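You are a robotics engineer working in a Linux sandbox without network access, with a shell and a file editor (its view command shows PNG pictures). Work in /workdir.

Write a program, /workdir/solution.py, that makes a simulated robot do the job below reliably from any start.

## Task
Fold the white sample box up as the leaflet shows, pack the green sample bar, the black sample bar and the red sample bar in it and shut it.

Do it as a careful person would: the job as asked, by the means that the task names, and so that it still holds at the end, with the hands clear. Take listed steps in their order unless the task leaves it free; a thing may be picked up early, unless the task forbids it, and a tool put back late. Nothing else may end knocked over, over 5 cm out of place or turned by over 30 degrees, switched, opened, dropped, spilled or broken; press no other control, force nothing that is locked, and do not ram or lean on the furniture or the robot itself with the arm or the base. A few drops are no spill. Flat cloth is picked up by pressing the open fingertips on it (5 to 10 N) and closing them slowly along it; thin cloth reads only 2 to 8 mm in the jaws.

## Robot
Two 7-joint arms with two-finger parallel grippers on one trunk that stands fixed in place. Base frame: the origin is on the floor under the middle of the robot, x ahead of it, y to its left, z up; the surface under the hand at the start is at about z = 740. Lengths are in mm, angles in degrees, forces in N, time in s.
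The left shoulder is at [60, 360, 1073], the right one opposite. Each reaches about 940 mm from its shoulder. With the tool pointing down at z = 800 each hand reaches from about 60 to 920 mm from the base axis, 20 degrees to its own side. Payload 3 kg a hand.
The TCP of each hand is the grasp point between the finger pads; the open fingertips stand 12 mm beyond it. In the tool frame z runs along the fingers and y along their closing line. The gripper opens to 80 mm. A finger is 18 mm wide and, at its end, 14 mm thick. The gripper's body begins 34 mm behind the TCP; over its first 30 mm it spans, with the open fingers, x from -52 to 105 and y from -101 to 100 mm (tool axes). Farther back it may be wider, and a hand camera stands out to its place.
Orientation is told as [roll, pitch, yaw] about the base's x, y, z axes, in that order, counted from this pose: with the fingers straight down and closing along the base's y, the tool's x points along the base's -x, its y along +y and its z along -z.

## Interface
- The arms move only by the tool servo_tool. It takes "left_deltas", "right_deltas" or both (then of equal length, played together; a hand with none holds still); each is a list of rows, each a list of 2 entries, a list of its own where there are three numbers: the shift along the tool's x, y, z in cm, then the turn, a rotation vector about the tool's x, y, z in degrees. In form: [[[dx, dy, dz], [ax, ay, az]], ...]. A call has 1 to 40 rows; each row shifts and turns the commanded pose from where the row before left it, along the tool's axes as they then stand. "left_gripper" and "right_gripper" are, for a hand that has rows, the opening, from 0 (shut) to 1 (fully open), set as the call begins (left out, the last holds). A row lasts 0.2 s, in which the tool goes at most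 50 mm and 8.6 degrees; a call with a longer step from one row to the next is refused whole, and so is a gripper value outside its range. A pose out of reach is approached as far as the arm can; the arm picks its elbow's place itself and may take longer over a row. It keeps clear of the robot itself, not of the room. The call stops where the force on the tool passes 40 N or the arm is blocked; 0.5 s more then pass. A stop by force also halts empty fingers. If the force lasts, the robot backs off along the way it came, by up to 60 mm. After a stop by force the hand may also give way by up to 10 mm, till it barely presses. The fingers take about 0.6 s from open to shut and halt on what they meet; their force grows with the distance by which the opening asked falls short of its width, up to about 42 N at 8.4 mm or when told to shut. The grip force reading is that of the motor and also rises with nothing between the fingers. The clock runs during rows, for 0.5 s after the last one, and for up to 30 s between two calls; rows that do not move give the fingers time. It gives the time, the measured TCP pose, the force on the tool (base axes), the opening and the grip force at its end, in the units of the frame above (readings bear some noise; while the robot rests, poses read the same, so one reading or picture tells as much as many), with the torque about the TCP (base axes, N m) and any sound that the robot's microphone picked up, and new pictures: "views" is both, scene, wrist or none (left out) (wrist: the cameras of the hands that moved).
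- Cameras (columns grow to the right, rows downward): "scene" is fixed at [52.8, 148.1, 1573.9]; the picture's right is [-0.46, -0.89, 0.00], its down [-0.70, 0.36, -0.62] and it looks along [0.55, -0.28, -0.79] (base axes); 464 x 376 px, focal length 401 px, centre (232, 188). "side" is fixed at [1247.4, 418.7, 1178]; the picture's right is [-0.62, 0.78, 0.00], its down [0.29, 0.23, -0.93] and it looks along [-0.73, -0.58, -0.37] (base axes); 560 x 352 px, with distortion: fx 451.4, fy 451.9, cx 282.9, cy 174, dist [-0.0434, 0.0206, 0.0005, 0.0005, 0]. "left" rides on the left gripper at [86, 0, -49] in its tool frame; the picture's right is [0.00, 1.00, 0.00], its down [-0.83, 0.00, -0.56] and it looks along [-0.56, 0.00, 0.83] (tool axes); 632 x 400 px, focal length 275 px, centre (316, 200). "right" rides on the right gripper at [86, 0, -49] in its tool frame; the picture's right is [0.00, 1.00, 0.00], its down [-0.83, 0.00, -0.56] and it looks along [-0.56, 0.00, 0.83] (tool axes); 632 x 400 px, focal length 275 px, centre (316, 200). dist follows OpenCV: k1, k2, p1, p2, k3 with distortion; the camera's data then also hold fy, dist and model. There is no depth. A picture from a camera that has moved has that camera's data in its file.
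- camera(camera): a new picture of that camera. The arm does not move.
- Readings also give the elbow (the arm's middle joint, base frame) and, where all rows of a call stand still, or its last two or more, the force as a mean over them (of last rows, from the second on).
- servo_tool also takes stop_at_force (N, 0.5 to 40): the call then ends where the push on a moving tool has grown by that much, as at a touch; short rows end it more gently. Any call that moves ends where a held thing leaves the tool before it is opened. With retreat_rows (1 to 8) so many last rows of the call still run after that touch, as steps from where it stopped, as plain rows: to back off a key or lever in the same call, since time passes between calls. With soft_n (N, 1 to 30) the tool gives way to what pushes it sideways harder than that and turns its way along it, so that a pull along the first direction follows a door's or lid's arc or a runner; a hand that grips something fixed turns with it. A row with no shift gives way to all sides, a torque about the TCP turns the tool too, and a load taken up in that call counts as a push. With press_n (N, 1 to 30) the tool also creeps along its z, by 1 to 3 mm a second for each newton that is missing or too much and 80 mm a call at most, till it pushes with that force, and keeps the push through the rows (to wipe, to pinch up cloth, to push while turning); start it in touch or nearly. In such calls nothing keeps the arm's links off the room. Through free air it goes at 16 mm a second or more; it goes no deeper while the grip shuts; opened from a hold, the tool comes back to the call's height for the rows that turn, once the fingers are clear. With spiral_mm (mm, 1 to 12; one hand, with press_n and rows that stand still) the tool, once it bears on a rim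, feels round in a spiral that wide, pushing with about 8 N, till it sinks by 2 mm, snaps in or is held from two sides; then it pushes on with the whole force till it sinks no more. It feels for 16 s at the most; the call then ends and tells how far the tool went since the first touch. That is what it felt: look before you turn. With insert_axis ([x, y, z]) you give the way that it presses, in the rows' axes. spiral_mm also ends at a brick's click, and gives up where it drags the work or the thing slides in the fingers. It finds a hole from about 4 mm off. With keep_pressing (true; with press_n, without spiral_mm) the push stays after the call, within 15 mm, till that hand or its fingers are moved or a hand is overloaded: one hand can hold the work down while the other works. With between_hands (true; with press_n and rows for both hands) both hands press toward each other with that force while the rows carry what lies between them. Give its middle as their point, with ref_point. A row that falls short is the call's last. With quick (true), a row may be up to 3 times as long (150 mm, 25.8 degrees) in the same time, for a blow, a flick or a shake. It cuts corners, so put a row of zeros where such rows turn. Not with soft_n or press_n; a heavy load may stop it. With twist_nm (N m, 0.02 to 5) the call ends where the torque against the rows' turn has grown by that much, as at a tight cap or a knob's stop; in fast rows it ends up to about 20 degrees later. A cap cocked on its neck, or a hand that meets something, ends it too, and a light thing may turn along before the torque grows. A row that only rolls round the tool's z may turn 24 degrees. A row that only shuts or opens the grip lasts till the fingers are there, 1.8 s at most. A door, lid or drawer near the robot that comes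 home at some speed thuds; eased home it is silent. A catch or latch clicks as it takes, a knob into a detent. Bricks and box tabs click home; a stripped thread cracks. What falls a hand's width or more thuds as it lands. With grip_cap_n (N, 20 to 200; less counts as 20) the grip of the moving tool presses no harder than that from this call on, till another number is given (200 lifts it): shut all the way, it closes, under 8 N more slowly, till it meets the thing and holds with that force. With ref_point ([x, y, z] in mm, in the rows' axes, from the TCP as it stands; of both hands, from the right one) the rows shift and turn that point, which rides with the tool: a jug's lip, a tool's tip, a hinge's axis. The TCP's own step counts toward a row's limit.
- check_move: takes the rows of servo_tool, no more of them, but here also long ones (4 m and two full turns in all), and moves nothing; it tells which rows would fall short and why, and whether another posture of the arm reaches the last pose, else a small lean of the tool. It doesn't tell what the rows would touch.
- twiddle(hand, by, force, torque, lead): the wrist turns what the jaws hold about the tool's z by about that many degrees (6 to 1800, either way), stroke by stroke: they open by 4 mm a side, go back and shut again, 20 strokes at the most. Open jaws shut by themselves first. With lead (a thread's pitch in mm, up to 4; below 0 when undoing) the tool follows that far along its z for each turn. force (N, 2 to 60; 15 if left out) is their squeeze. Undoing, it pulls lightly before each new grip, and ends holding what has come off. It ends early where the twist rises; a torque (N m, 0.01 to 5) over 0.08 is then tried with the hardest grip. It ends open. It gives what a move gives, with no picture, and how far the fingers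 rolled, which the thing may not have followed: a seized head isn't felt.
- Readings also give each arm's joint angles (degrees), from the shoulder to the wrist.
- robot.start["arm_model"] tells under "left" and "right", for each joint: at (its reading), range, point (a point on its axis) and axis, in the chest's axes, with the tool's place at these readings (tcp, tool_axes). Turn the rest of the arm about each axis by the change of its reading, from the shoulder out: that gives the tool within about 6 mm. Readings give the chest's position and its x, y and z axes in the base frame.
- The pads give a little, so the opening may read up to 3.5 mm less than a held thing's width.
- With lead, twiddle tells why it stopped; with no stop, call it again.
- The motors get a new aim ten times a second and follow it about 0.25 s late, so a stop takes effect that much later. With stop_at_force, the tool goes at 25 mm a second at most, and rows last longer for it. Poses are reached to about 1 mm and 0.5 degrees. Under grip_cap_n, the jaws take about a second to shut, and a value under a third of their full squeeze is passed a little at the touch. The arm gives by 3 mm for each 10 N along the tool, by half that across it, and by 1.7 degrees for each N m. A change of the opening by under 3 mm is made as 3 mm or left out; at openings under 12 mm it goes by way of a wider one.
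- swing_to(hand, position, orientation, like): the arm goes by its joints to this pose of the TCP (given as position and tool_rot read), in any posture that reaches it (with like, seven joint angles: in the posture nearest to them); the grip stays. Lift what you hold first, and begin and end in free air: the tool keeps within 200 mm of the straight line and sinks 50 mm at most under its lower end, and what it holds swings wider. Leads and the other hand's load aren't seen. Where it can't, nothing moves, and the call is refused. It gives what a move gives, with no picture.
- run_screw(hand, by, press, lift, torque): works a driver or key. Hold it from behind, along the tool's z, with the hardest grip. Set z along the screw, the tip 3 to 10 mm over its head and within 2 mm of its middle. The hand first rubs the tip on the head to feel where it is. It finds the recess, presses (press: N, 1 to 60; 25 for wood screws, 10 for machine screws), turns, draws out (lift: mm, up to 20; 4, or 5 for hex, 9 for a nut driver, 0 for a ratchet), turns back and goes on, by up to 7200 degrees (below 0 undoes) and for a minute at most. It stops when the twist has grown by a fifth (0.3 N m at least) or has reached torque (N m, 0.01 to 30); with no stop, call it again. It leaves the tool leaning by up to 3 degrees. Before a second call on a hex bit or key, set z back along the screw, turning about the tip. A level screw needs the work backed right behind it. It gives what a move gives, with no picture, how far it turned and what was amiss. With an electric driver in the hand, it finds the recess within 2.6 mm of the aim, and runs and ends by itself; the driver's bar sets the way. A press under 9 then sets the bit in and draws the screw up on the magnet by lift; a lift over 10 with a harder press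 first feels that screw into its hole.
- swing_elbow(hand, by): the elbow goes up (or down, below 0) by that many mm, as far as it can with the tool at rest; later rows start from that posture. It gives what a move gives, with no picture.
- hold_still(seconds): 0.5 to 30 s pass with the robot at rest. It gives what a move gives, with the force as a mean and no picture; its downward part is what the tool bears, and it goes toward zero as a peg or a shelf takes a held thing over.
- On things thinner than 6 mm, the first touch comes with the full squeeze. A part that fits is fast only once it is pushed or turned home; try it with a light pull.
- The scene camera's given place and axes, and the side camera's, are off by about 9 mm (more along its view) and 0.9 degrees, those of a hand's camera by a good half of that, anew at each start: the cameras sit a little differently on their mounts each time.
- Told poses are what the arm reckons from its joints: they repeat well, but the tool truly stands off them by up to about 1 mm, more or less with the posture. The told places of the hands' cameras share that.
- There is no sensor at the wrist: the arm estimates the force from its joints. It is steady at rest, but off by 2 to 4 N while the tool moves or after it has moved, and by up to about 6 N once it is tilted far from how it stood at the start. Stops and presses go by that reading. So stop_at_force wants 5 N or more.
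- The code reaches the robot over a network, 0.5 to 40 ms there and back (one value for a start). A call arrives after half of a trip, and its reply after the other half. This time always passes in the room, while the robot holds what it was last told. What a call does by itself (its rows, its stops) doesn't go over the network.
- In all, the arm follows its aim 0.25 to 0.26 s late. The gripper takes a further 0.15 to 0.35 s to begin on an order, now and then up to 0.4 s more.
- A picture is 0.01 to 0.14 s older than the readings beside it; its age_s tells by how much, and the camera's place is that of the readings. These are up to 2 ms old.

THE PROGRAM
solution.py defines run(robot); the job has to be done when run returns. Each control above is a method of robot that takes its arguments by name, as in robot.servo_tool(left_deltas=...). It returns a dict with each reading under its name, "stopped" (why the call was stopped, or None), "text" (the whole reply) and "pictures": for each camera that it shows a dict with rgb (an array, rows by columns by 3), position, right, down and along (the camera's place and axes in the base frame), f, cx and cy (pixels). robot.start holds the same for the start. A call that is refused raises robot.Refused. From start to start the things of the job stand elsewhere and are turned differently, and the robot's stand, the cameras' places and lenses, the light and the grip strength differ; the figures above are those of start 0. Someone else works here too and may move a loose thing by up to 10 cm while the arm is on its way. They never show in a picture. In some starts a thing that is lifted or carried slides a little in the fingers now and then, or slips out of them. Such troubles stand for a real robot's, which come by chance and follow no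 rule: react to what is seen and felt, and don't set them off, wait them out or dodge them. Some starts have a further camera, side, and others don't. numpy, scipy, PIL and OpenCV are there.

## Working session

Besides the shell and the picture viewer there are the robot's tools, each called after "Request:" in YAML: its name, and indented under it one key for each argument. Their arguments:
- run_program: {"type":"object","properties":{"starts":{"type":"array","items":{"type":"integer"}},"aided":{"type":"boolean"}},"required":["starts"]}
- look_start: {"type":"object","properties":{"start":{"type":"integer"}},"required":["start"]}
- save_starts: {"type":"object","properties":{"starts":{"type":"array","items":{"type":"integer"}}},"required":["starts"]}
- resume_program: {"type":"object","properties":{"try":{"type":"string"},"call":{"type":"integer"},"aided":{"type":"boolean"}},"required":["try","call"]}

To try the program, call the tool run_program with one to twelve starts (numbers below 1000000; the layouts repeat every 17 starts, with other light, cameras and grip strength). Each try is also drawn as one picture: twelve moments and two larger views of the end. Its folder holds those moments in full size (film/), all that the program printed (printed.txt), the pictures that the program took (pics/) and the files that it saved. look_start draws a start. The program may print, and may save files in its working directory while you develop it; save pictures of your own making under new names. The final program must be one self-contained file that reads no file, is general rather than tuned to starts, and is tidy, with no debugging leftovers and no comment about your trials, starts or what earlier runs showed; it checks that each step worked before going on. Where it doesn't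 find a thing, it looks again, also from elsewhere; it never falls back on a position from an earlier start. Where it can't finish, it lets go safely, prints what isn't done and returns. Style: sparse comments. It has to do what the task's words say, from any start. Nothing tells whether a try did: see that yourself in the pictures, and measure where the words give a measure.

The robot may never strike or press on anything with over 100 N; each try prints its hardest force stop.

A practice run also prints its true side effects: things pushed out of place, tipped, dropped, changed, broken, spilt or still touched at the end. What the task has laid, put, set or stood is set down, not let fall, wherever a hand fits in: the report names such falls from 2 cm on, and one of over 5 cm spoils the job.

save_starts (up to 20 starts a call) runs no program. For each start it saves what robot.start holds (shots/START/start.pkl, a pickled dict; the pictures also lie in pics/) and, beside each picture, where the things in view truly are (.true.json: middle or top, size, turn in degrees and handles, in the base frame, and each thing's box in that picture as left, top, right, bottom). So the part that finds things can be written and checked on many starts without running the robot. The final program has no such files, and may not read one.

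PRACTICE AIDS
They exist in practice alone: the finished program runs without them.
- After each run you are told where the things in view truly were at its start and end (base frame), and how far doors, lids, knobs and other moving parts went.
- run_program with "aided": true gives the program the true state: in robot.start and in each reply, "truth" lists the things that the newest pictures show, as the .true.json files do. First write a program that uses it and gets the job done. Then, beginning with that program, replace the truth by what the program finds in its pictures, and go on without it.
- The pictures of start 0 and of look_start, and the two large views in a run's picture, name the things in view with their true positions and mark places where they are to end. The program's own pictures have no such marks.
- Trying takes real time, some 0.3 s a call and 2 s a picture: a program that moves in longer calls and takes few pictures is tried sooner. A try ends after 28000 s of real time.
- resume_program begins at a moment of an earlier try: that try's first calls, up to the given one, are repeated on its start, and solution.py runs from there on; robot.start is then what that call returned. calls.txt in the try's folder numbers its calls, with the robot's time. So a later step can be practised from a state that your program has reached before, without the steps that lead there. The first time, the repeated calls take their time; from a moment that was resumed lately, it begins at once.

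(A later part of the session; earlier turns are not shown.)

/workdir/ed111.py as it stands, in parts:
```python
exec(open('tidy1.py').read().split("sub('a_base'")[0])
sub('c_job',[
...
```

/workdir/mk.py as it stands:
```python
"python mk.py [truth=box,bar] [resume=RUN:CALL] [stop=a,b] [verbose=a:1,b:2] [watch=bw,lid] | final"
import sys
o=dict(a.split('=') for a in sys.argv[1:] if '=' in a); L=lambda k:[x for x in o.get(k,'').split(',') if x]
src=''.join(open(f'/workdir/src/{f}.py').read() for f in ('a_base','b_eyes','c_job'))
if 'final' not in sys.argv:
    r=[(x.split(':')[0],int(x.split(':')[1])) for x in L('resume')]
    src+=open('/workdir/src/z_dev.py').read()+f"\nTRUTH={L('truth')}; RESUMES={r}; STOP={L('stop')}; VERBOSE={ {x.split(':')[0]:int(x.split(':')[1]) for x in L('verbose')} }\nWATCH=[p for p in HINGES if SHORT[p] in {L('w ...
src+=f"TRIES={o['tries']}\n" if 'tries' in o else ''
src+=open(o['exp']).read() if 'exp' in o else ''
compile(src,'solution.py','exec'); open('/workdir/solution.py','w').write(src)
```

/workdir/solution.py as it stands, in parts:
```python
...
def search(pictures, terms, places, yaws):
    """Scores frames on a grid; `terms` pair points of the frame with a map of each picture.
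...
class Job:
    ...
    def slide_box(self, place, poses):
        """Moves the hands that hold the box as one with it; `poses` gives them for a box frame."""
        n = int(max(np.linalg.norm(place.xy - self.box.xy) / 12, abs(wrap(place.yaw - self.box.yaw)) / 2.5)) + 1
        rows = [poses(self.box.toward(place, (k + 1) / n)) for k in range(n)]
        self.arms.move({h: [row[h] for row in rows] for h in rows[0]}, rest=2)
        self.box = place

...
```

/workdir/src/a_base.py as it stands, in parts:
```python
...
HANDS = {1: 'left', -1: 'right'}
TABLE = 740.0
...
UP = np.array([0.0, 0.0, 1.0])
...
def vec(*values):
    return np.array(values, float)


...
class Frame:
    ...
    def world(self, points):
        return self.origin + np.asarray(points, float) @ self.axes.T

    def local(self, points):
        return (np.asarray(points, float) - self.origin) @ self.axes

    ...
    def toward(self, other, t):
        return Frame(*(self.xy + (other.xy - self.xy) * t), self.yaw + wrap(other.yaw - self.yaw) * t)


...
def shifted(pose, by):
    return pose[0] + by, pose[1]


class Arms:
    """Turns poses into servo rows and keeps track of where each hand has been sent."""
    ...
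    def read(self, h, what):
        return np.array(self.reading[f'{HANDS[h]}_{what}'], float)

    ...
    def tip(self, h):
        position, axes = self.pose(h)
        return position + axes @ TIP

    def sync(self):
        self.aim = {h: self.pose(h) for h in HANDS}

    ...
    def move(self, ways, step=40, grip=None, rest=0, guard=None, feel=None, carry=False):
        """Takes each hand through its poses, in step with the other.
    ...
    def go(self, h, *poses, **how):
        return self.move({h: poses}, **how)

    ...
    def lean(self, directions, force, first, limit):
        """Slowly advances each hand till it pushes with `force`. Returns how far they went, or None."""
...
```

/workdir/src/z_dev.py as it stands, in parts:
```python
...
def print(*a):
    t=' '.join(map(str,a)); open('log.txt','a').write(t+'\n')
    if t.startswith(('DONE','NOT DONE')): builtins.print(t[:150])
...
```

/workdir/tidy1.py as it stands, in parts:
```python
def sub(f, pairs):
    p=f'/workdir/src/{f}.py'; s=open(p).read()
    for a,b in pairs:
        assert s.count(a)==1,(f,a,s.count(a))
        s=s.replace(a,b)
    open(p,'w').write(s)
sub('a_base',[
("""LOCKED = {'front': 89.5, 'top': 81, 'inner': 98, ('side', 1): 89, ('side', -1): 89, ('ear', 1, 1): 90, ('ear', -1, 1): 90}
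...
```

```bash
cd /workdir && cat > x_drag.py <<'E'

def run(robot):
    arms = Arms(robot)
    A, B = Frame(569, -18, 9), Frame(500, 58, 0)
    out = []
    def regrab():
        arms.move({h: [shifted(arms.aim[h], 6 * UP)] for h in HANDS}, step=2, rest=2)
        arms.sync()
        arms.move({h: [(np.r_[arms.aim[h][0][:2], arms.aim[h][0][2] - (arms.tip(h)[2] - TABLE - 9)], arms.aim[h][1])] for h in HANDS}, rest=2)
        arms.lean(dict.fromkeys(HANDS, -UP), 10, 7, 16)
    regrab()
    rel = {h: (A.local(p), A.axes.T @ axes) for h, (p, axes) in arms.aim.items()}
    for mode in MODES:
        res = ''
        for k in range(8):
            src, dst = (A, B) if k % 2 == 0 else (B, A)
            t0 = 0
            while t0 < 1:
                n = max(1, int(100 * (1 - t0) / mode[0]) + 1)
                z = {h: arms.aim[h][0][2] for h in HANDS}
                ts = [t0 + (1 - t0) * (j + 1) / n for j in range(n)]
                rows = [src.toward(dst, t) for t in ts]
                ways = {h: [(np.r_[b.world(rel[h][0])[:2], z[h]], b.axes @ rel[h][1]) for b in rows] for h in HANDS}
                try:
                    arms.move(ways, rest=2)
                    res += f"({arms.read(1,'ft_force')[2]:.0f},{arms.read(-1,'ft_force')[2]:.0f})"
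                    t0 = 1
                except Blocked as why:
                    m = re.search(r'row (\d+) \((\w)', str(why))
                    res += f'X{k}:{m[1]}/{n}{m[2]} ' if m else str(why)
                    d = (dst.world(rel[-1][0]) - src.world(rel[-1][0]))[:2]
                    t0 = float(np.clip((arms.aim[-1][0] - src.world(rel[-1][0]))[:2] @ d / (d @ d), 0, 0.99))
                    regrab()
        print(mode, res)
MODES = [(12,), (6,), (3,), (20,)]
E
cat src/a_base.py x_drag.py > solution.py
```

```text
(no output)
```

Request:
resume_program:
  try: "110_start212"
  call: 21
  aided: true

```text
start 212: the program ran to its end; ended at 223 s after 72 calls; force stops 7, the hardest at 40 N; side effects: carton is still touched; carton lid is still touched; picture: runs/113_start212/film.png
truly, at the start (base frame, mm): white sample box middle [569.0, -18.0, 741.0], turned 99.0 degrees; green sample bar middle [831.0, 69.0, 749.0], turned 25.0 degrees; white sample box inside top [567.0, -18.0, 743.0], turned 99.0 degrees; black sample bar middle [819.0, -60.0, 749.0], turned -30.0 degrees; red sample bar middle [818.0, -175.0, 749.0], turned 96.0 degrees; sample box leaflet middle [564.0, -351.0, 873.0], turned -169.0 degrees; white sample box right front ear middle [651.0, 114.0, 741.0], turned to -0.0 degrees (shut 90.0, open 0.0); white sample box right side middle [551.0, 99.0, 741.0], turned to 0.0 degrees (shut 90.0, open 0.0); white sample box left back ear middle [490.0, -149.0, 741.0], turned to 0.0 degrees (shut 90.0, open 0.0); white sample box wall top middle [691.0, 1.0, 741.0], turned to -0.0 degrees (shut 90.0, open 0.0); white sample box front wall middle [666.0, -3.0, 741.0], turned to -0.0 degrees (shut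 90.0, open 0.0); white sample box inner wall middle [715.0, 4.0, 741.0], turned to 0.0 degrees (shut 90.0, open 0.0); white sample box left side middle [586.0, -134.0, 741.0], turned to 0.0 degrees (shut 90.0, open 0.0); white sample box left lid wing middle [393.0, -153.0, 741.0], turned to 0.0 degrees (shut 90.0, open 0.0); white sample box right back ear middle [455.0, 85.0, 741.0], turned to 0.0 degrees (shut 90.0, open 0.0); white sample box back wall middle [472.0, -32.0, 741.0], turned to -0.0 degrees (shut 90.0, open 0.0)
truly, at the end (base frame, mm): white sample box middle [649.0, 1.0, 741.0], turned 95.0 degrees; green sample bar middle [839.0, 69.0, 749.0], turned 16.0 degrees; white sample box inside top [647.0, 1.0, 743.0], turned 95.0 degrees; black sample bar middle [843.0, -65.0, 749.0], turned -3.0 degrees; red sample bar middle [818.0, -175.0, 749.0], turned 96.0 degrees; white sample box lid middle [458.0, -14.0, 741.0], turned to 0.0 degrees (shut 90.0, open 0.0); white sample box front wall middle [747.0, 9.0, 742.0], turned to 0.1 degrees (shut 90.0, open 0.0); white sample box left lid wing middle [464.0, -122.0, 742.0], turned to 0.1 degrees (shut 90.0, open 0.0); white sample box lid flap middle [370.0, -21.0, 742.0], turned to 0.2 degrees (shut 90.0, open 0.0); white sample box wall top middle [772.0, 11.0, 742.0], turned to 0.2 degrees (shut 90.0, open 0.0); white sample box back wall middle [551.0, -7.0, 741.0], turned to -0.0 degrees (shut 90.0, open 0.0); white sample box right side middle [639.0, 119.0, 742.0], turned to 0.1 degrees (shut 90.0, open 0.0); white sample box inner wall middle [796.0, 13.0, 742.0], turned to 0.1 degrees (shut 90.0, open 0.0); white sample box right front ear middle [739.0, 127.0, 742.0], turned to 0.0 degrees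 (shut 90.0, open 0.0); white sample box right lid wing middle [447.0, 94.0, 742.0], turned to 0.3 degrees (shut 90.0, open 0.0); white sample box left back ear middle [561.0, -124.0, 742.0], turned to 0.1 degrees (shut 90.0, open 0.0)
truly, parts that move: white sample box right front ear turns from 90 (shut) to 0 (open) degrees: -0 at the start, -0 to 0.1 on the way, 0 at the end; white sample box right side turns from 90 (shut) to 0 (open) degrees: 0 at the start, 0 to 0.1 on the way, 0.1 at the end; white sample box left back ear turns from 90 (shut) to 0 (open) degrees: 0 at the start, 0 to 0.1 on the way, 0.1 at the end; white sample box wall top turns from 90 (shut) to 0 (open) degrees: -0 at the start, -0 to 0.3 on the way, 0.2 at the end; white sample box front wall turns from 90 (shut) to 0 (open) degrees: -0 at the start, -0 to 0.4 on the way, 0.1 at the end; white sample box inner wall turns from 90 (shut) to 0 (open) degrees: 0 at the start, 0 to 0.1 on the way, 0.1 at the end; white sample box left side turns from 90 (shut) to 0 (open) degrees: 0 at the start, 0 to 0.1 on the way, 0.1 at the end; white sample box left lid wing turns from 90 (shut) to 0 (open) degrees: 0 at the start, 0 to 0.1 on the way, 0.1 at the end
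(12,) (8,11)(10,11)(10,11)(10,13)X4:3/9r (7,11)(13,10)(9,11)X7:4/9l (9,10)
(6,) (9,10)(11,10)(8,10)(11,11)(9,11)(11,10)(8,10)X7:13/17l (10,9)
(3,) (8,8)(10,9)(10,8)(10,13)(9,10)(10,11)(8,9)(12,10)
(20,) X0:3/6r (9,11)(11,10)(9,12)X3:4/6l (10,11)(8,11)X5:3/6l X5:5/5l (11,10)(10,11)(10,10)
```

```bash
cd /workdir; cat > x_slide.py <<'E'

def run(robot):
    arms = Arms(robot)
    h = -1
    print(arms.tip(h), arms.read(h, 'ft_force'), arms.read(h, 'joint angles'))
    P0 = arms.aim[h]
    D = vec(-45, -45, 0)
    def regrab():
        arms.go(h, shifted(arms.aim[h], 8 * UP), step=2, rest=2)
        arms.sync()
        arms.go(h, shifted(arms.aim[h], -16 * UP), step=1, feel=6)
        arms.go(h, shifted(arms.aim[h], -3 * UP), step=0.6)
    regrab()
    for step in MODES:
        res = ''
        for k in range(8):
            dst = P0[0] + D * (k % 2 == 0)
            for _ in range(4):
                try:
                    arms.go(h, (np.r_[dst[:2], arms.aim[h][0][2]], arms.aim[h][1]), step=step, rest=1)
                    res += f"({arms.read(-1,'ft_force')[2]:.0f})"
                    break
                except Blocked as why:
                    m = re.search(r'row (\d+) \((\w)', str(why))
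                    res += f'X{k}:{m[1]} ' if m else str(why)
                    regrab()
        print(step, res)
MODES = [3, 8, 2, 8, 4]
E
cat src/a_base.py x_slide.py > solution.py
```

```text
(no output)
```

Request:
resume_program:
  try: "110_start218"
  call: 322
  aided: true

```text
start 218: the program ran to its end; ended at 902 s after 43 calls; force stops 1, the hardest at 40 N; side effects: none; picture: runs/114_start218/film.png
truly, at the start (base frame, mm): white sample box middle [583.0, -87.0, 741.0], turned 105.0 degrees; green sample bar middle [807.0, -18.0, 749.0], turned -31.0 degrees; white sample box inside top [581.0, -88.0, 743.0], turned 105.0 degrees; black sample bar middle [840.0, -198.0, 749.0], turned 17.0 degrees; red sample bar middle [763.0, -323.0, 749.0], turned 41.0 degrees; sample box leaflet middle [618.0, -511.0, 873.0], turned -177.0 degrees; white sample box left lid wing middle [424.0, -243.0, 741.0], turned to 0.0 degrees (shut 90.0, open 0.0); white sample box left back ear middle [519.0, -227.0, 741.0], turned to 0.0 degrees (shut 90.0, open 0.0); white sample box right back ear middle [457.0, 1.0, 741.0], turned to 0.0 degrees (shut 90.0, open 0.0); white sample box right lid wing middle [367.0, -34.0, 741.0], turned to 0.0 degrees (shut 90.0, open 0.0); white sample box right side middle [552.0, 27.0, 741.0], turned to 0.0 degrees (shut 90.0, open 0.0); white sample box left side middle [613.0, -201.0, 741.0], turned to 0.0 degrees (shut 90.0, open 0.0); white sample box lid middle [398.0, -138.0, 741.0], turned to 0.0 degrees (shut 90.0, open 0.0); white sample box back wall middle [488.0, -113.0, 741.0], turned to -0.0 degrees (shut 90.0, open 0.0); white sample box lid flap middle [312.0, -161.0, 741.0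], turned to 0.0 degrees (shut 90.0, open 0.0); white sample box right front ear middle [648.0, 53.0, 741.0], turned to -0.0 degrees (shut 90.0, open 0.0)
truly, at the end (base frame, mm): white sample box middle [546.0, -44.0, 741.0], turned 90.0 degrees; green sample bar middle [845.0, 12.0, 749.0], turned -36.0 degrees; white sample box inside top [544.0, -44.0, 743.0], turned 90.0 degrees; black sample bar middle [840.0, -198.0, 749.0], turned 17.0 degrees; red sample bar middle [763.0, -323.0, 749.0], turned 41.0 degrees; white marble triangle middle [917.0, -24.0, 749.0], turned -5.0 degrees; black marble square middle [917.0, -117.0, 749.0], turned 176.0 degrees; white sample box front wall middle [623.0, -44.0, 763.0], turned to 89.4 degrees (shut 90.0, open 0.0); white sample box wall top middle [619.0, -44.0, 785.0], turned to 80.7 degrees (shut 90.0, open 0.0); white sample box inner wall middle [616.0, -44.0, 765.0], turned to 98.2 degrees (shut 90.0, open 0.0); white sample box right front ear middle [619.0, 25.0, 764.0], turned to 89.5 degrees (shut 90.0, open 0.0); red marble diamond middle [995.0, -39.0, 749.0], turned -88.0 degrees; white sample box left front ear middle [619.0, -114.0, 764.0], turned to 89.5 degrees (shut 90.0, open 0.0); white marble triangle middle [917.0, -209.0, 749.0], turned 176.0 degrees; green marble diamond middle [995.0, -159.0, 749.0], turned -94.0 degrees; white sample box right side middle [546.0, 53.0, 763.0], turned to 88.7 degrees (shut 90.0, open 0.0)
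truly, parts that move: white sample box left lid wing turns from 90 (shut) to 0 (open) degrees: 0 at the start, 0 to 95.2 on the way, 47.8 at the end; white sample box left back ear turns from 90 (shut) to 0 (open) degrees: 0 at the start, -7.5 to 157.8 on the way, 92.4 at the end; white sample box right back ear turns from 90 (shut) to 0 (open) degrees: 0 at the start, -6 to 156.6 on the way, 91.5 at the end; white sample box right lid wing turns from 90 (shut) to 0 (open) degrees: 0 at the start, -0.7 to 93.5 on the way, 47 at the end; white sample box right side turns from 90 (shut) to 0 (open) degrees: 0 at the start, -1.3 to 137.3 on the way, 88.7 at the end; white sample box left side turns from 90 (shut) to 0 (open) degrees: 0 at the start, 0 to 138 on the way, 88.7 at the end; white sample box lid turns from 90 (shut) to 0 (open) degrees: 0 at the start, -0.1 to 9.3 on the way, -0.1 at the end; white sample box back wall turns from 90 (shut) to 0 (open) degrees: -0 at the start, -0.4 to 42.1 on the way, 40.5 at the end
[806.48820916 -18.65718958 761.36748356] [ 1.1  0.3 -0.5] [  15.9   66.6   12.7   64.9  -19.2   31.1 -170.7]
3 (4)(5)(4)(5)(4)(5)(5)(6)
8 (5)(6)(6)(7)(5)(7)(5)(6)
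2 (-1)(2)(-2)(0)(-1)(-1)(-1)(-1)
8 (-2)(-2)(-1)(-0)(-1)(-0)(-1)(-1)
4 (-1)(-1)(-1)(-2)(-2)(-0)(-2)(-2)
```

```bash
cd /workdir; cat > x_slide.py <<'E'

np.set_printoptions(precision=1, suppress=True, linewidth=200)
def run(robot):
    arms = Arms(robot)
    h = -1
    def show(tag):
        print(tag, arms.tip(h), arms.read(h, 'ft_force'), arms.read(h, 'joint angles'), (arms.reading['stopped'] or '')[:75])
    show('start')
    P0 = arms.aim[h]
    for k in range(7):
        try:
            arms.go(h, shifted(P0, -16 * UP), step=1, feel=6); show('feel')
            arms.go(h, shifted(arms.aim[h], -3 * UP), step=0.6); show('press')
        except Blocked as why:
            show('STOP')
        arms.go(h, P0, step=3, rest=2)
E
cat src/a_base.py x_slide.py > solution.py
```

```text
(no output)
```

Request:
resume_program:
  try: "110_start218"
  call: 320
  aided: true

```text
start 218: the program ran to its end; ended at 767 s after 21 calls; force stops 0; side effects: none; picture: runs/115_start218/film.png
truly, at the start (base frame, mm): white sample box middle [583.0, -87.0, 741.0], turned 105.0 degrees; green sample bar middle [807.0, -18.0, 749.0], turned -31.0 degrees; white sample box inside top [581.0, -88.0, 743.0], turned 105.0 degrees; black sample bar middle [840.0, -198.0, 749.0], turned 17.0 degrees; red sample bar middle [763.0, -323.0, 749.0], turned 41.0 degrees; sample box leaflet middle [618.0, -511.0, 873.0], turned -177.0 degrees; white sample box left lid wing middle [424.0, -243.0, 741.0], turned to 0.0 degrees (shut 90.0, open 0.0); white sample box left back ear middle [519.0, -227.0, 741.0], turned to 0.0 degrees (shut 90.0, open 0.0); white sample box right back ear middle [457.0, 1.0, 741.0], turned to 0.0 degrees (shut 90.0, open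 0.0); white sample box right lid wing middle [367.0, -34.0, 741.0], turned to 0.0 degrees (shut 90.0, open 0.0); white sample box right side middle [552.0, 27.0, 741.0], turned to 0.0 degrees (shut 90.0, open 0.0); white sample box left side middle [613.0, -201.0, 741.0], turned to 0.0 degrees (shut 90.0, open 0.0); white sample box lid middle [398.0, -138.0, 741.0], turned to 0.0 degrees (shut 90.0, open 0.0); white sample box back wall middle [488.0, -113.0, 741.0], turned to -0.0 degrees (shut 90.0, open 0.0); white sample box lid flap middle [312.0, -161.0, 741.0], turned to 0.0 degrees (shut 90.0, open 0.0); white sample box right front ear middle [648.0, 53.0, 741.0], turned to -0.0 degrees (shut 90.0, open 0.0)
truly, at the end (base frame, mm): white sample box middle [546.0, -44.0, 741.0], turned 90.0 degrees; green sample bar middle [808.0, -18.0, 749.0], turned -31.0 degrees; white sample box inside top [544.0, -44.0, 743.0], turned 90.0 degrees; black sample bar middle [840.0, -198.0, 749.0], turned 17.0 degrees; red sample bar middle [763.0, -323.0, 749.0], turned 41.0 degrees; white marble triangle middle [917.0, -24.0, 749.0], turned -5.0 degrees; black marble square middle [917.0, -117.0, 749.0], turned 176.0 degrees; white sample box front wall middle [623.0, -44.0, 763.0], turned to 89.4 degrees (shut 90.0, open 0.0); white sample box wall top middle [619.0, -44.0, 785.0], turned to 80.7 degrees (shut 90.0, open 0.0); white sample box inner wall middle [616.0, -44.0, 765.0], turned to 98.2 degrees (shut 90.0, open 0.0); white sample box right front ear middle [619.0, 25.0, 764.0], turned to 89.5 degrees (shut 90.0, open 0.0); red marble diamond middle [995.0, -39.0, 749.0], turned -88.0 degrees; white sample box left front ear middle [619.0, -114.0, 764.0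], turned to 89.5 degrees (shut 90.0, open 0.0); white marble triangle middle [917.0, -209.0, 749.0], turned 176.0 degrees; green marble diamond middle [995.0, -159.0, 749.0], turned -94.0 degrees; white sample box right side middle [546.0, 53.0, 763.0], turned to 88.7 degrees (shut 90.0, open 0.0)
truly, parts that move: white sample box left lid wing turns from 90 (shut) to 0 (open) degrees: 0 at the start, 0 to 95.2 on the way, 47.8 at the end; white sample box left back ear turns from 90 (shut) to 0 (open) degrees: 0 at the start, -7.5 to 157.8 on the way, 92.4 at the end; white sample box right back ear turns from 90 (shut) to 0 (open) degrees: 0 at the start, -6 to 156.6 on the way, 91.5 at the end; white sample box right lid wing turns from 90 (shut) to 0 (open) degrees: 0 at the start, -0.7 to 93.5 on the way, 47 at the end; white sample box right side turns from 90 (shut) to 0 (open) degrees: 0 at the start, -1.3 to 137.3 on the way, 88.7 at the end; white sample box left side turns from 90 (shut) to 0 (open) degrees: 0 at the start, 0 to 138 on the way, 88.7 at the end; white sample box lid turns from 90 (shut) to 0 (open) degrees: 0 at the start, -0.1 to 9.3 on the way, -0.1 at the end; white sample box back wall turns from 90 (shut) to 0 (open) degrees: -0 at the start, -0.4 to 42.1 on the way, 40.5 at the end
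start [807.  -19.7 768.5] [0.2 0.5 0.2] [  16.    65.6   12.4   65.6  -19.1   31.3 -170.4] 
feel [806.7 -19.6 761.1] [0.2 0.3 1.2] [  16.    66.5   12.4   64.9  -19.2   31.  -170.3] stopped in row 12 (right hand): the force on the tool changed by as much as
press [806.7 -19.5 761.1] [-2.1 -0.8  6.1] [  16.    66.6   12.4   64.9  -19.3   31.  -170.3] 
feel [807.2 -19.7 760.8] [ 0.2 -0.1  0.1] [  15.9   66.6   12.5   64.8  -19.4   31.1 -170.3] stopped in row 11 (right hand): the force on the tool changed by as much as
press [807.2 -19.7 760.8] [-1.8 -1.1  5.2] [  15.9   66.7   12.5   64.7  -19.4   31.  -170.3] 
feel [807.5 -20.  761. ] [ 0.6 -0.6 -0.3] [  15.8   66.7   12.7   64.6  -19.6   31.2 -170.2] stopped in row 12 (right hand): the force on the tool changed by as much as
press [807.5 -20.  761. ] [-1.5 -1.6  4.6] [  15.8   66.8   12.7   64.6  -19.7   31.1 -170.2] 
feel [807.1 -20.  761.1] [0.7 0.9 0.4] [  15.7   66.6   12.8   64.9  -19.9   31.1 -170.1] stopped in row 11 (right hand): the force on the tool changed by as much as
press [807.1 -20.  761.1] [-1.4  0.   5.3] [  15.7   66.6   12.8   64.9  -19.9   31.  -170.1] 
feel [807.7 -19.3 761.1] [0.6 1.1 1. ] [  15.5   66.9   13.2   64.4  -20.    31.3 -170.7] stopped in row 11 (right hand): the force on the tool changed by as much as
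press [807.7 -19.2 761. ] [-1.  -0.7  4.5] [  15.5   66.9   13.3   64.4  -20.1   31.3 -170.7] 
feel [807.  -19.7 761.2] [0.7 0.5 1.4] [  15.5   66.7   13.2   64.8  -20.2   31.2 -169.9] stopped in row 11 (right hand): the force on the tool changed by as much as
press [807.4 -19.5 761.2] [-1.5 -0.2  6.3] [  15.5   66.8   13.2   64.7  -20.3   31.2 -170. ] 
feel [807.1 -19.6 761.1] [ 0.5 -1.3 -1. ] [  15.4   66.8   13.3   64.6  -20.4   31.3 -169.9] stopped in row 12 (right hand): the force on the tool changed by as much as
press [807.4 -19.5 761.1] [ 1.7 -1.2  2.1] [  15.4   66.9   13.3   64.5  -20.5   31.3 -169.9]
```

```bash
cd /workdir && sed -e 's/arms.move(ways, rest=2)/arms.move(ways, rest=2, guard=mode[1])/' -e 's/^MODES = .*/MODES = [(3, 18), (4, 18), (3, 12)]/' -e 's/A, B = Frame(569, -18, 9), Frame(500, 58, 0)/A, B = Frame(569, -18, 9), Frame(490, 48, 0)/' x_drag.py > x_drag2.py && cat src/a_base.py x_drag2.py > solution.py
```

```text
(no output)
```

Request:
resume_program:
  try: "110_start212"
  call: 21
  aided: true

```text
start 212: the program ran to its end; ended at 782 s after 449 calls; force stops 0; side effects: carton is still touched; carton lid is still touched; picture: runs/116_start212/film.png
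truly, at the start (base frame, mm): white sample box middle [569.0, -18.0, 741.0], turned 99.0 degrees; green sample bar middle [831.0, 69.0, 749.0], turned 25.0 degrees; white sample box inside top [567.0, -18.0, 743.0], turned 99.0 degrees; black sample bar middle [819.0, -60.0, 749.0], turned -30.0 degrees; red sample bar middle [818.0, -175.0, 749.0], turned 96.0 degrees; sample box leaflet middle [564.0, -351.0, 873.0], turned -169.0 degrees; white sample box right front ear middle [651.0, 114.0, 741.0], turned to -0.0 degrees (shut 90.0, open 0.0); white sample box right side middle [551.0, 99.0, 741.0], turned to 0.0 degrees (shut 90.0, open 0.0); white sample box left back ear middle [490.0, -149.0, 741.0], turned to 0.0 degrees (shut 90.0, open 0.0); white sample box wall top middle [691.0, 1.0, 741.0], turned to -0.0 degrees (shut 90.0, open 0.0); white sample box front wall middle [666.0, -3.0, 741.0], turned to -0.0 degrees (shut 90.0, open 0.0); white sample box inner wall middle [715.0, 4.0, 741.0], turned to 0.0 degrees (shut 90.0, open 0.0); white sample box left side middle [586.0, -134.0, 741.0], turned to 0.0 degrees (shut 90.0, open 0.0); white sample box left lid wing middle [393.0, -153.0, 741.0], turned to 0.0 degrees (shut 90.0, open 0.0); white sample box right back ear middle [455.0, 85.0, 741.0], turned to 0.0 degrees (shut 90.0, open 0.0); white sample box back wall middle [472.0, -32.0, 741.0], turned to -0.0 degrees (shut 90.0, open 0.0)
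truly, at the end (base frame, mm): white sample box middle [662.0, -28.0, 741.0], turned 87.0 degrees; green sample bar middle [845.0, 74.0, 749.0], turned 33.0 degrees; black sample bar middle [850.0, -64.0, 749.0], turned 0.0 degrees; red sample bar middle [821.0, -178.0, 749.0], turned 101.0 degrees; white sample box lid middle [471.0, -17.0, 741.0], turned to 0.0 degrees (shut 90.0, open 0.0); white sample box right side middle [669.0, 90.0, 742.0], turned to 0.0 degrees (shut 90.0, open 0.0); white sample box lid flap middle [383.0, -12.0, 741.0], turned to 0.0 degrees (shut 90.0, open 0.0); white sample box left lid wing middle [462.0, -125.0, 742.0], turned to 0.1 degrees (shut 90.0, open 0.0); white sample box front wall middle [761.0, -34.0, 742.0], turned to 0.5 degrees (shut 90.0, open 0.0); white sample box back wall middle [564.0, -22.0, 741.0], turned to -0.0 degrees (shut 90.0, open 0.0); white sample box right front ear middle [770.0, 84.0, 742.0], turned to 0.0 degrees (shut 90.0, open 0.0); white sample box wall top middle [785.0, -36.0, 742.0], turned to 0.2 degrees (shut 90.0, open 0.0); white sample box right back ear middle [572.0, 95.0, 742.0], turned to 0.0 degrees (shut 90.0, open 0.0); white sample box right lid wing middle [475.0, 91.0, 742.0], turned to 0.1 degrees (shut 90.0, open 0.0); white sample box left back ear middle [558.0, -140.0, 742.0], turned to 0.0 degrees (shut 90.0, open 0.0); white sample box inner wall middle [810.0, -37.0, 742.0], turned to 0.1 degrees (shut 90.0, open 0.0)
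truly, parts that move: white sample box right front ear turns from 90 (shut) to 0 (open) degrees: -0 at the start, -0 to -0 on the way, 0 at the end; white sample box right side turns from 90 (shut) to 0 (open) degrees: 0 at the start, 0 to 0 on the way, 0 at the end; white sample box left back ear turns from 90 (shut) to 0 (open) degrees: 0 at the start, 0 to 0 on the way, 0 at the end; white sample box wall top turns from 90 (shut) to 0 (open) degrees: -0 at the start, -0 to 0.2 on the way, 0.2 at the end; white sample box front wall turns from 90 (shut) to 0 (open) degrees: -0 at the start, -0 to 0.5 on the way, 0.5 at the end; white sample box inner wall turns from 90 (shut) to 0 (open) degrees: 0 at the start, 0 to 0.1 on the way, 0.1 at the end; white sample box left side turns from 90 (shut) to 0 (open) degrees: 0 at the start, 0 to 0 on the way, 0 at the end; white sample box left lid wing turns from 90 (shut) to 0 (open) degrees: 0 at the start, 0 to 0.1 on the way, 0.1 at the end
(3, 18) (8,11)X1:12/34r (9,8)(8,10)X3:28/34r (8,9)(7,10)(9,11)X6:18/34r (9,10)X7:6/34l (10,11)
(4, 18) (9,9)X1:21/26r (9,10)(7,9)X3:18/26l X3:7/10r (9,9)(9,10)X5:16/26l X5:5/12r X5:7/10l (8,10)X6:25/26r (8,10)X7:6/26l X7:23/23r (8,9)
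(3, 12) X0:15/34r X0:12/21r X0:10/11r (8,10)X1:3/34r X1:4/33r X1:7/31l X1:8/26r X1:7/21r X1:7/16r X1:5/12l X1:7/10r (8,9)X2:6/34r X2:4/30r X2:7/29r X2:5/24r X2:6/22r X2:6/19r X2:4/15r X2:8/14r X2:8/9r (8,10)X3:4/34l X3:6/32l X3:3/29r X3:6/28l X3:5/25l X3:6/22r X3:3/19r X3:4/18l X3:8/16r X3:4/11r X3:6/9r X3:5/6r X3:4/4l X3:4/3l (8,11)X4:5/34r X4:5/31r X4:5/29r X4:19/26r X4:5/9r X4:6/7r X4:4/4r (8,9)X5:4/34r X5:10/32r X5:8/25r X5:4/19l X5:6/18l X5:5/14l X5:4/12l X5:6/11r X5:5/7l X5:4/5r (10,10)X6:4/34r X6:7/32r X6:4/28r X6:4/27r X6:8/25r X6:7/19r X6:10/14r X6:5/7r X6:3/5r (6,10)X7:7/34r X7:8/30l X7:7/24l X7:5/20l X7:5/18r X7:5/16r X7:3/13r X7:5/13r X7:9/11r (9,10)
```

```bash
cd /workdir && python - <<'E'
exec(open('tidy1.py').read().split("sub('a_base'")[0])
sub('c_job',[("self.arms.move({h: [row[h] for row in rows] for h in rows[0]}, rest=2)","self.arms.move({h: [row[h] for row in rows] for h in rows[0]}, step=3, rest=2)")])
E
python mk.py final && diff solution.py solution_110.py; cp solution.py solution_117.py; cp -r src src_bak117
```

```text
992c992
<         self.arms.move({h: [row[h] for row in rows] for h in rows[0]}, step=3, rest=2)
---
>         self.arms.move({h: [row[h] for row in rows] for h in rows[0]}, rest=2)
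```

Request:
run_program:
  starts: [220,221,222,223,224,225,226,227,228,229]

```text
start 220: the program ran to its end; ended at 1024 s after 463 calls; force stops 1, the hardest at 40 N; side effects: none; picture: runs/117_start220/film.png
truly, at the start (base frame, mm): white sample box middle [564.0, -153.0, 741.0], turned 74.0 degrees; green sample bar middle [813.0, 100.0, 749.0], turned -174.0 degrees; white sample box inside top [562.0, -153.0, 743.0], turned 74.0 degrees; black sample bar middle [791.0, -93.0, 749.0], turned -171.0 degrees; red sample bar middle [770.0, -251.0, 749.0], turned -24.0 degrees; sample box leaflet middle [617.0, -417.0, 873.0], turned 179.0 degrees; white sample box left back ear middle [438.0, -240.0, 741.0], turned to 0.0 degrees (shut 90.0, open 0.0); white sample box left side middle [532.0, -267.0, 741.0], turned to 0.0 degrees (shut 90.0, open 0.0); white sample box left lid wing middle [348.0, -205.0, 741.0], turned to 0.0 degrees (shut 90.0, open 0.0); white sample box left front ear middle [628.0, -294.0, 741.0], turned to -0.0 degrees (shut 90.0, open 0.0); white sample box back wall middle [469.0, -127.0, 741.0], turned to -0.0 degrees (shut 90.0, open 0.0); white sample box right back ear middle [502.0, -13.0, 741.0], turned to 0.0 degrees (shut 90.0, open 0.0); white sample box right side middle [596.0, -40.0, 741.0], turned to 0.0 degrees (shut 90.0, open 0.0); white sample box lid middle [380.0, -101.0, 741.0], turned to 0.0 degrees (shut 90.0, open 0.0); white sample box right lid wing middle [406.0, 4.0, 741.0], turned to 0.0 degrees (shut 90.0, open 0.0); white sample box right front ear middle [692.0, -67.0, 741.0], turned to -0.0 degrees (shut 90.0, open 0.0)
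truly, at the end (base frame, mm): white sample box middle [549.0, 57.0, 741.0], turned 90.0 degrees; green sample bar middle [546.0, 119.0, 752.0], turned 90.0 degrees; white sample box inside top [547.0, 57.0, 743.0], turned 90.0 degrees; black sample bar middle [547.0, -3.0, 752.0], turned -89.0 degrees; red sample bar middle [546.0, 58.0, 752.0], turned 90.0 degrees; white sample box left lid wing middle [546.0, -35.0, 765.0], turned to 87.4 degrees (shut 90.0, open 0.0); white sample box wall top middle [622.0, 57.0, 785.0], turned to 89.2 degrees (shut 90.0, open 0.0); white sample box right lid wing middle [546.0, 150.0, 765.0], turned to 87.4 degrees (shut 90.0, open 0.0); white sample box left side middle [549.0, -39.0, 763.0], turned to 89.4 degrees (shut 90.0, open 0.0); white sample box right side middle [549.0, 154.0, 763.0], turned to 89.4 degrees (shut 90.0, open 0.0); white sample box left front ear middle [622.0, -12.0, 763.0], turned to 89.5 degrees (shut 90.0, open 0.0); white sample box right front ear middle [622.0, 127.0, 763.0], turned to 89.5 degrees (shut 90.0, open 0.0); white sample box lid middle [544.0, 57.0, 782.0], turned to 92.0 degrees (shut 90.0, open 0.0); white sample box inner wall middle [618.0, 57.0, 764.0], turned to 89.9 degrees (shut 90.0, open 0.0); white sample box front wall middle [625.0, 57.0, 763.0], turned to 89.3 degrees (shut 90.0, open 0.0); white sample box left back ear middle [476.0, -15.0, 763.0], turned to 90.8 degrees (shut 90.0, open 0.0)
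truly, parts that move: white sample box left back ear turns from 90 (shut) to 0 (open) degrees: 0 at the start, -8 to 155 on the way, 90.8 at the end; white sample box left side turns from 90 (shut) to 0 (open) degrees: 0 at the start, 0 to 138.2 on the way, 89.4 at the end; white sample box left lid wing turns from 90 (shut) to 0 (open) degrees: 0 at the start, 0 to 92.1 on the way, 87.4 at the end; white sample box left front ear turns from 90 (shut) to 0 (open) degrees: -0 at the start, -8 to 143 on the way, 89.5 at the end; white sample box back wall turns from 90 (shut) to 0 (open) degrees: -0 at the start, -1 to 90.7 on the way, 90.4 at the end; white sample box right back ear turns from 90 (shut) to 0 (open) degrees: 0 at the start, -6.6 to 157.7 on the way, 91.9 at the end; white sample box right side turns from 90 (shut) to 0 (open) degrees: 0 at the start, -0.8 to 137.5 on the way, 89.4 at the end; white sample box lid turns from 90 (shut) to 0 (open) degrees: 0 at the start, -0.4 to 92 on the way, 92 at the end
folding up a wing: stopped in row 10 (right hand): the force on the tool passed its limit at 40 N (the readings are from after the stop); the commanded pose is now the measured one
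The box is folded, packed and shut.

start 221: the program ran to its end; ended at 986 s after 442 calls; force stops 0; side effects: none; picture: runs/117_start221/film.png
truly, at the start (base frame, mm): white sample box middle [585.0, -111.0, 741.0], turned 81.0 degrees; green sample bar middle [807.0, 24.0, 749.0], turned -118.0 degrees; white sample box inside top [584.0, -110.0, 743.0], turned 81.0 degrees; black sample bar middle [825.0, -121.0, 749.0], turned -166.0 degrees; red sample bar middle [829.0, -228.0, 749.0], turned -4.0 degrees; sample box leaflet middle [538.0, -405.0, 873.0], turned -177.0 degrees; white sample box right back ear middle [507.0, 21.0, 741.0], turned to 0.0 degrees (shut 90.0, open 0.0); white sample box left back ear middle [470.0, -212.0, 741.0], turned to 0.0 degrees (shut 90.0, open 0.0); white sample box right lid wing middle [411.0, 27.0, 741.0], turned to 0.0 degrees (shut 90.0, open 0.0); white sample box left side middle [567.0, -227.0, 741.0], turned to 0.0 degrees (shut 90.0, open 0.0); white sample box left lid wing middle [377.0, -187.0, 741.0], turned to 0.0 degrees (shut 90.0, open 0.0); white sample box right side middle [604.0, 6.0, 741.0], turned to 0.0 degrees (shut 90.0, open 0.0); white sample box back wall middle [488.0, -95.0, 741.0], turned to -0.0 degrees (shut 90.0, open 0.0); white sample box lid middle [396.0, -81.0, 741.0], turned to 0.0 degrees (shut 90.0, open 0.0); white sample box left front ear middle [666.0, -243.0, 741.0], turned to -0.0 degrees (shut 90.0, open 0.0); white sample box lid flap middle [309.0, -67.0, 741.0], turned to 0.0 degrees (shut 90.0, open 0.0)
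truly, at the end (base frame, mm): white sample box middle [550.0, 8.0, 741.0], turned 90.0 degrees; green sample bar middle [548.0, 69.0, 752.0], turned -90.0 degrees; white sample box inside top [548.0, 8.0, 743.0], turned 90.0 degrees; black sample bar middle [551.0, -52.0, 752.0], turned -89.0 degrees; red sample bar middle [547.0, 8.0, 752.0], turned 90.0 degrees; white sample box right lid wing middle [546.0, 101.0, 765.0], turned to 87.4 degrees (shut 90.0, open 0.0); white sample box left lid wing middle [547.0, -85.0, 765.0], turned to 87.4 degrees (shut 90.0, open 0.0); white sample box wall top middle [623.0, 8.0, 785.0], turned to 89.6 degrees (shut 90.0, open 0.0); white sample box right side middle [549.0, 105.0, 763.0], turned to 89.4 degrees (shut 90.0, open 0.0); white sample box left side middle [550.0, -89.0, 763.0], turned to 89.4 degrees (shut 90.0, open 0.0); white sample box right front ear middle [623.0, 78.0, 763.0], turned to 89.5 degrees (shut 90.0, open 0.0); white sample box left front ear middle [623.0, -61.0, 763.0], turned to 89.5 degrees (shut 90.0, open 0.0); white sample box lid middle [545.0, 8.0, 781.0], turned to 92.1 degrees (shut 90.0, open 0.0); white sample box inner wall middle [619.0, 8.0, 763.0], turned to 89.4 degrees (shut 90.0, open 0.0); white sample box front wall middle [626.0, 8.0, 763.0], turned to 89.3 degrees (shut 90.0, open 0.0); white sample box left back ear middle [477.0, -65.0, 763.0], turned to 89.8 degrees (shut 90.0, open 0.0)
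truly, parts that move: white sample box right back ear turns from 90 (shut) to 0 (open) degrees: 0 at the start, -6.5 to 156 on the way, 91.2 at the end; white sample box left back ear turns from 90 (shut) to 0 (open) degrees: 0 at the start, -8.1 to 152.8 on the way, 89.8 at the end; white sample box right lid wing turns from 90 (shut) to 0 (open) degrees: 0 at the start, -0.9 to 93 on the way, 87.4 at the end; white sample box left side turns from 90 (shut) to 0 (open) degrees: 0 at the start, 0 to 138.3 on the way, 89.4 at the end; white sample box left lid wing turns from 90 (shut) to 0 (open) degrees: 0 at the start, 0 to 92.9 on the way, 87.4 at the end; white sample box right side turns from 90 (shut) to 0 (open) degrees: 0 at the start, -0.3 to 137.5 on the way, 89.4 at the end; white sample box back wall turns from 90 (shut) to 0 (open) degrees: -0 at the start, -1 to 90.6 on the way, 90.3 at the end; white sample box lid turns from 90 (shut) to 0 (open) degrees: 0 at the start, -0.4 to 92.1 on the way, 92.1 at the end
packing the black bar: no bar under the finger
The box is folded, packed and shut.

start 222: the program ran to its end; ended at 982 s after 443 calls; force stops 0; side effects: none; picture: runs/117_start222/film.png
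truly, at the start (base frame, mm): white sample box middle [611.0, -184.0, 741.0], turned 89.0 degrees; green sample bar middle [806.0, -3.0, 749.0], turned 75.0 degrees; white sample box inside top [609.0, -184.0, 743.0], turned 89.0 degrees; black sample bar middle [852.0, -123.0, 749.0], turned -3.0 degrees; red sample bar middle [846.0, -342.0, 749.0], turned 179.0 degrees; sample box leaflet middle [564.0, -428.0, 873.0], turned 173.0 degrees; white sample box left back ear middle [511.0, -300.0, 741.0], turned to 0.0 degrees (shut 90.0, open 0.0); white sample box left lid wing middle [415.0, -288.0, 741.0], turned to 0.0 degrees (shut 90.0, open 0.0); white sample box right side middle [613.0, -66.0, 741.0], turned to 0.0 degrees (shut 90.0, open 0.0); white sample box right front ear middle [714.0, -68.0, 741.0], turned to -0.0 degrees (shut 90.0, open 0.0); white sample box left side middle [609.0, -302.0, 741.0], turned to 0.0 degrees (shut 90.0, open 0.0); white sample box back wall middle [513.0, -182.0, 741.0], turned to -0.0 degrees (shut 90.0, open 0.0); white sample box lid middle [420.0, -180.0, 741.0], turned to 0.0 degrees (shut 90.0, open 0.0); white sample box right back ear middle [516.0, -64.0, 741.0], turned to 0.0 degrees (shut 90.0, open 0.0); white sample box lid flap middle [331.0, -178.0, 741.0], turned to 0.0 degrees (shut 90.0, open 0.0); white sample box left front ear middle [709.0, -304.0, 741.0], turned to -0.0 degrees (shut 90.0, open 0.0)
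truly, at the end (base frame, mm): white sample box middle [548.0, -44.0, 741.0], turned 91.0 degrees; green sample bar middle [544.0, 19.0, 752.0], turned 91.0 degrees; white sample box inside top [546.0, -44.0, 743.0], turned 91.0 degrees; black sample bar middle [549.0, -103.0, 752.0], turned 91.0 degrees; red sample bar middle [546.0, -41.0, 752.0], turned -89.0 degrees; white sample box left lid wing middle [546.0, -136.0, 765.0], turned to 87.4 degrees (shut 90.0, open 0.0); white sample box wall top middle [622.0, -43.0, 785.0], turned to 89.2 degrees (shut 90.0, open 0.0); white sample box right lid wing middle [545.0, 49.0, 765.0], turned to 87.4 degrees (shut 90.0, open 0.0); white sample box left side middle [549.0, -140.0, 763.0], turned to 89.4 degrees (shut 90.0, open 0.0); white sample box right side middle [547.0, 53.0, 763.0], turned to 89.5 degrees (shut 90.0, open 0.0); white sample box right front ear middle [621.0, 27.0, 763.0], turned to 89.5 degrees (shut 90.0, open 0.0); white sample box left front ear middle [622.0, -113.0, 763.0], turned to 89.5 degrees (shut 90.0, open 0.0); white sample box lid middle [543.0, -44.0, 781.0], turned to 92.0 degrees (shut 90.0, open 0.0); white sample box inner wall middle [618.0, -43.0, 764.0], turned to 89.8 degrees (shut 90.0, open 0.0); white sample box front wall middle [625.0, -43.0, 763.0], turned to 89.3 degrees (shut 90.0, open 0.0); white sample box left back ear middle [476.0, -117.0, 763.0], turned to 90.7 degrees (shut 90.0, open 0.0)
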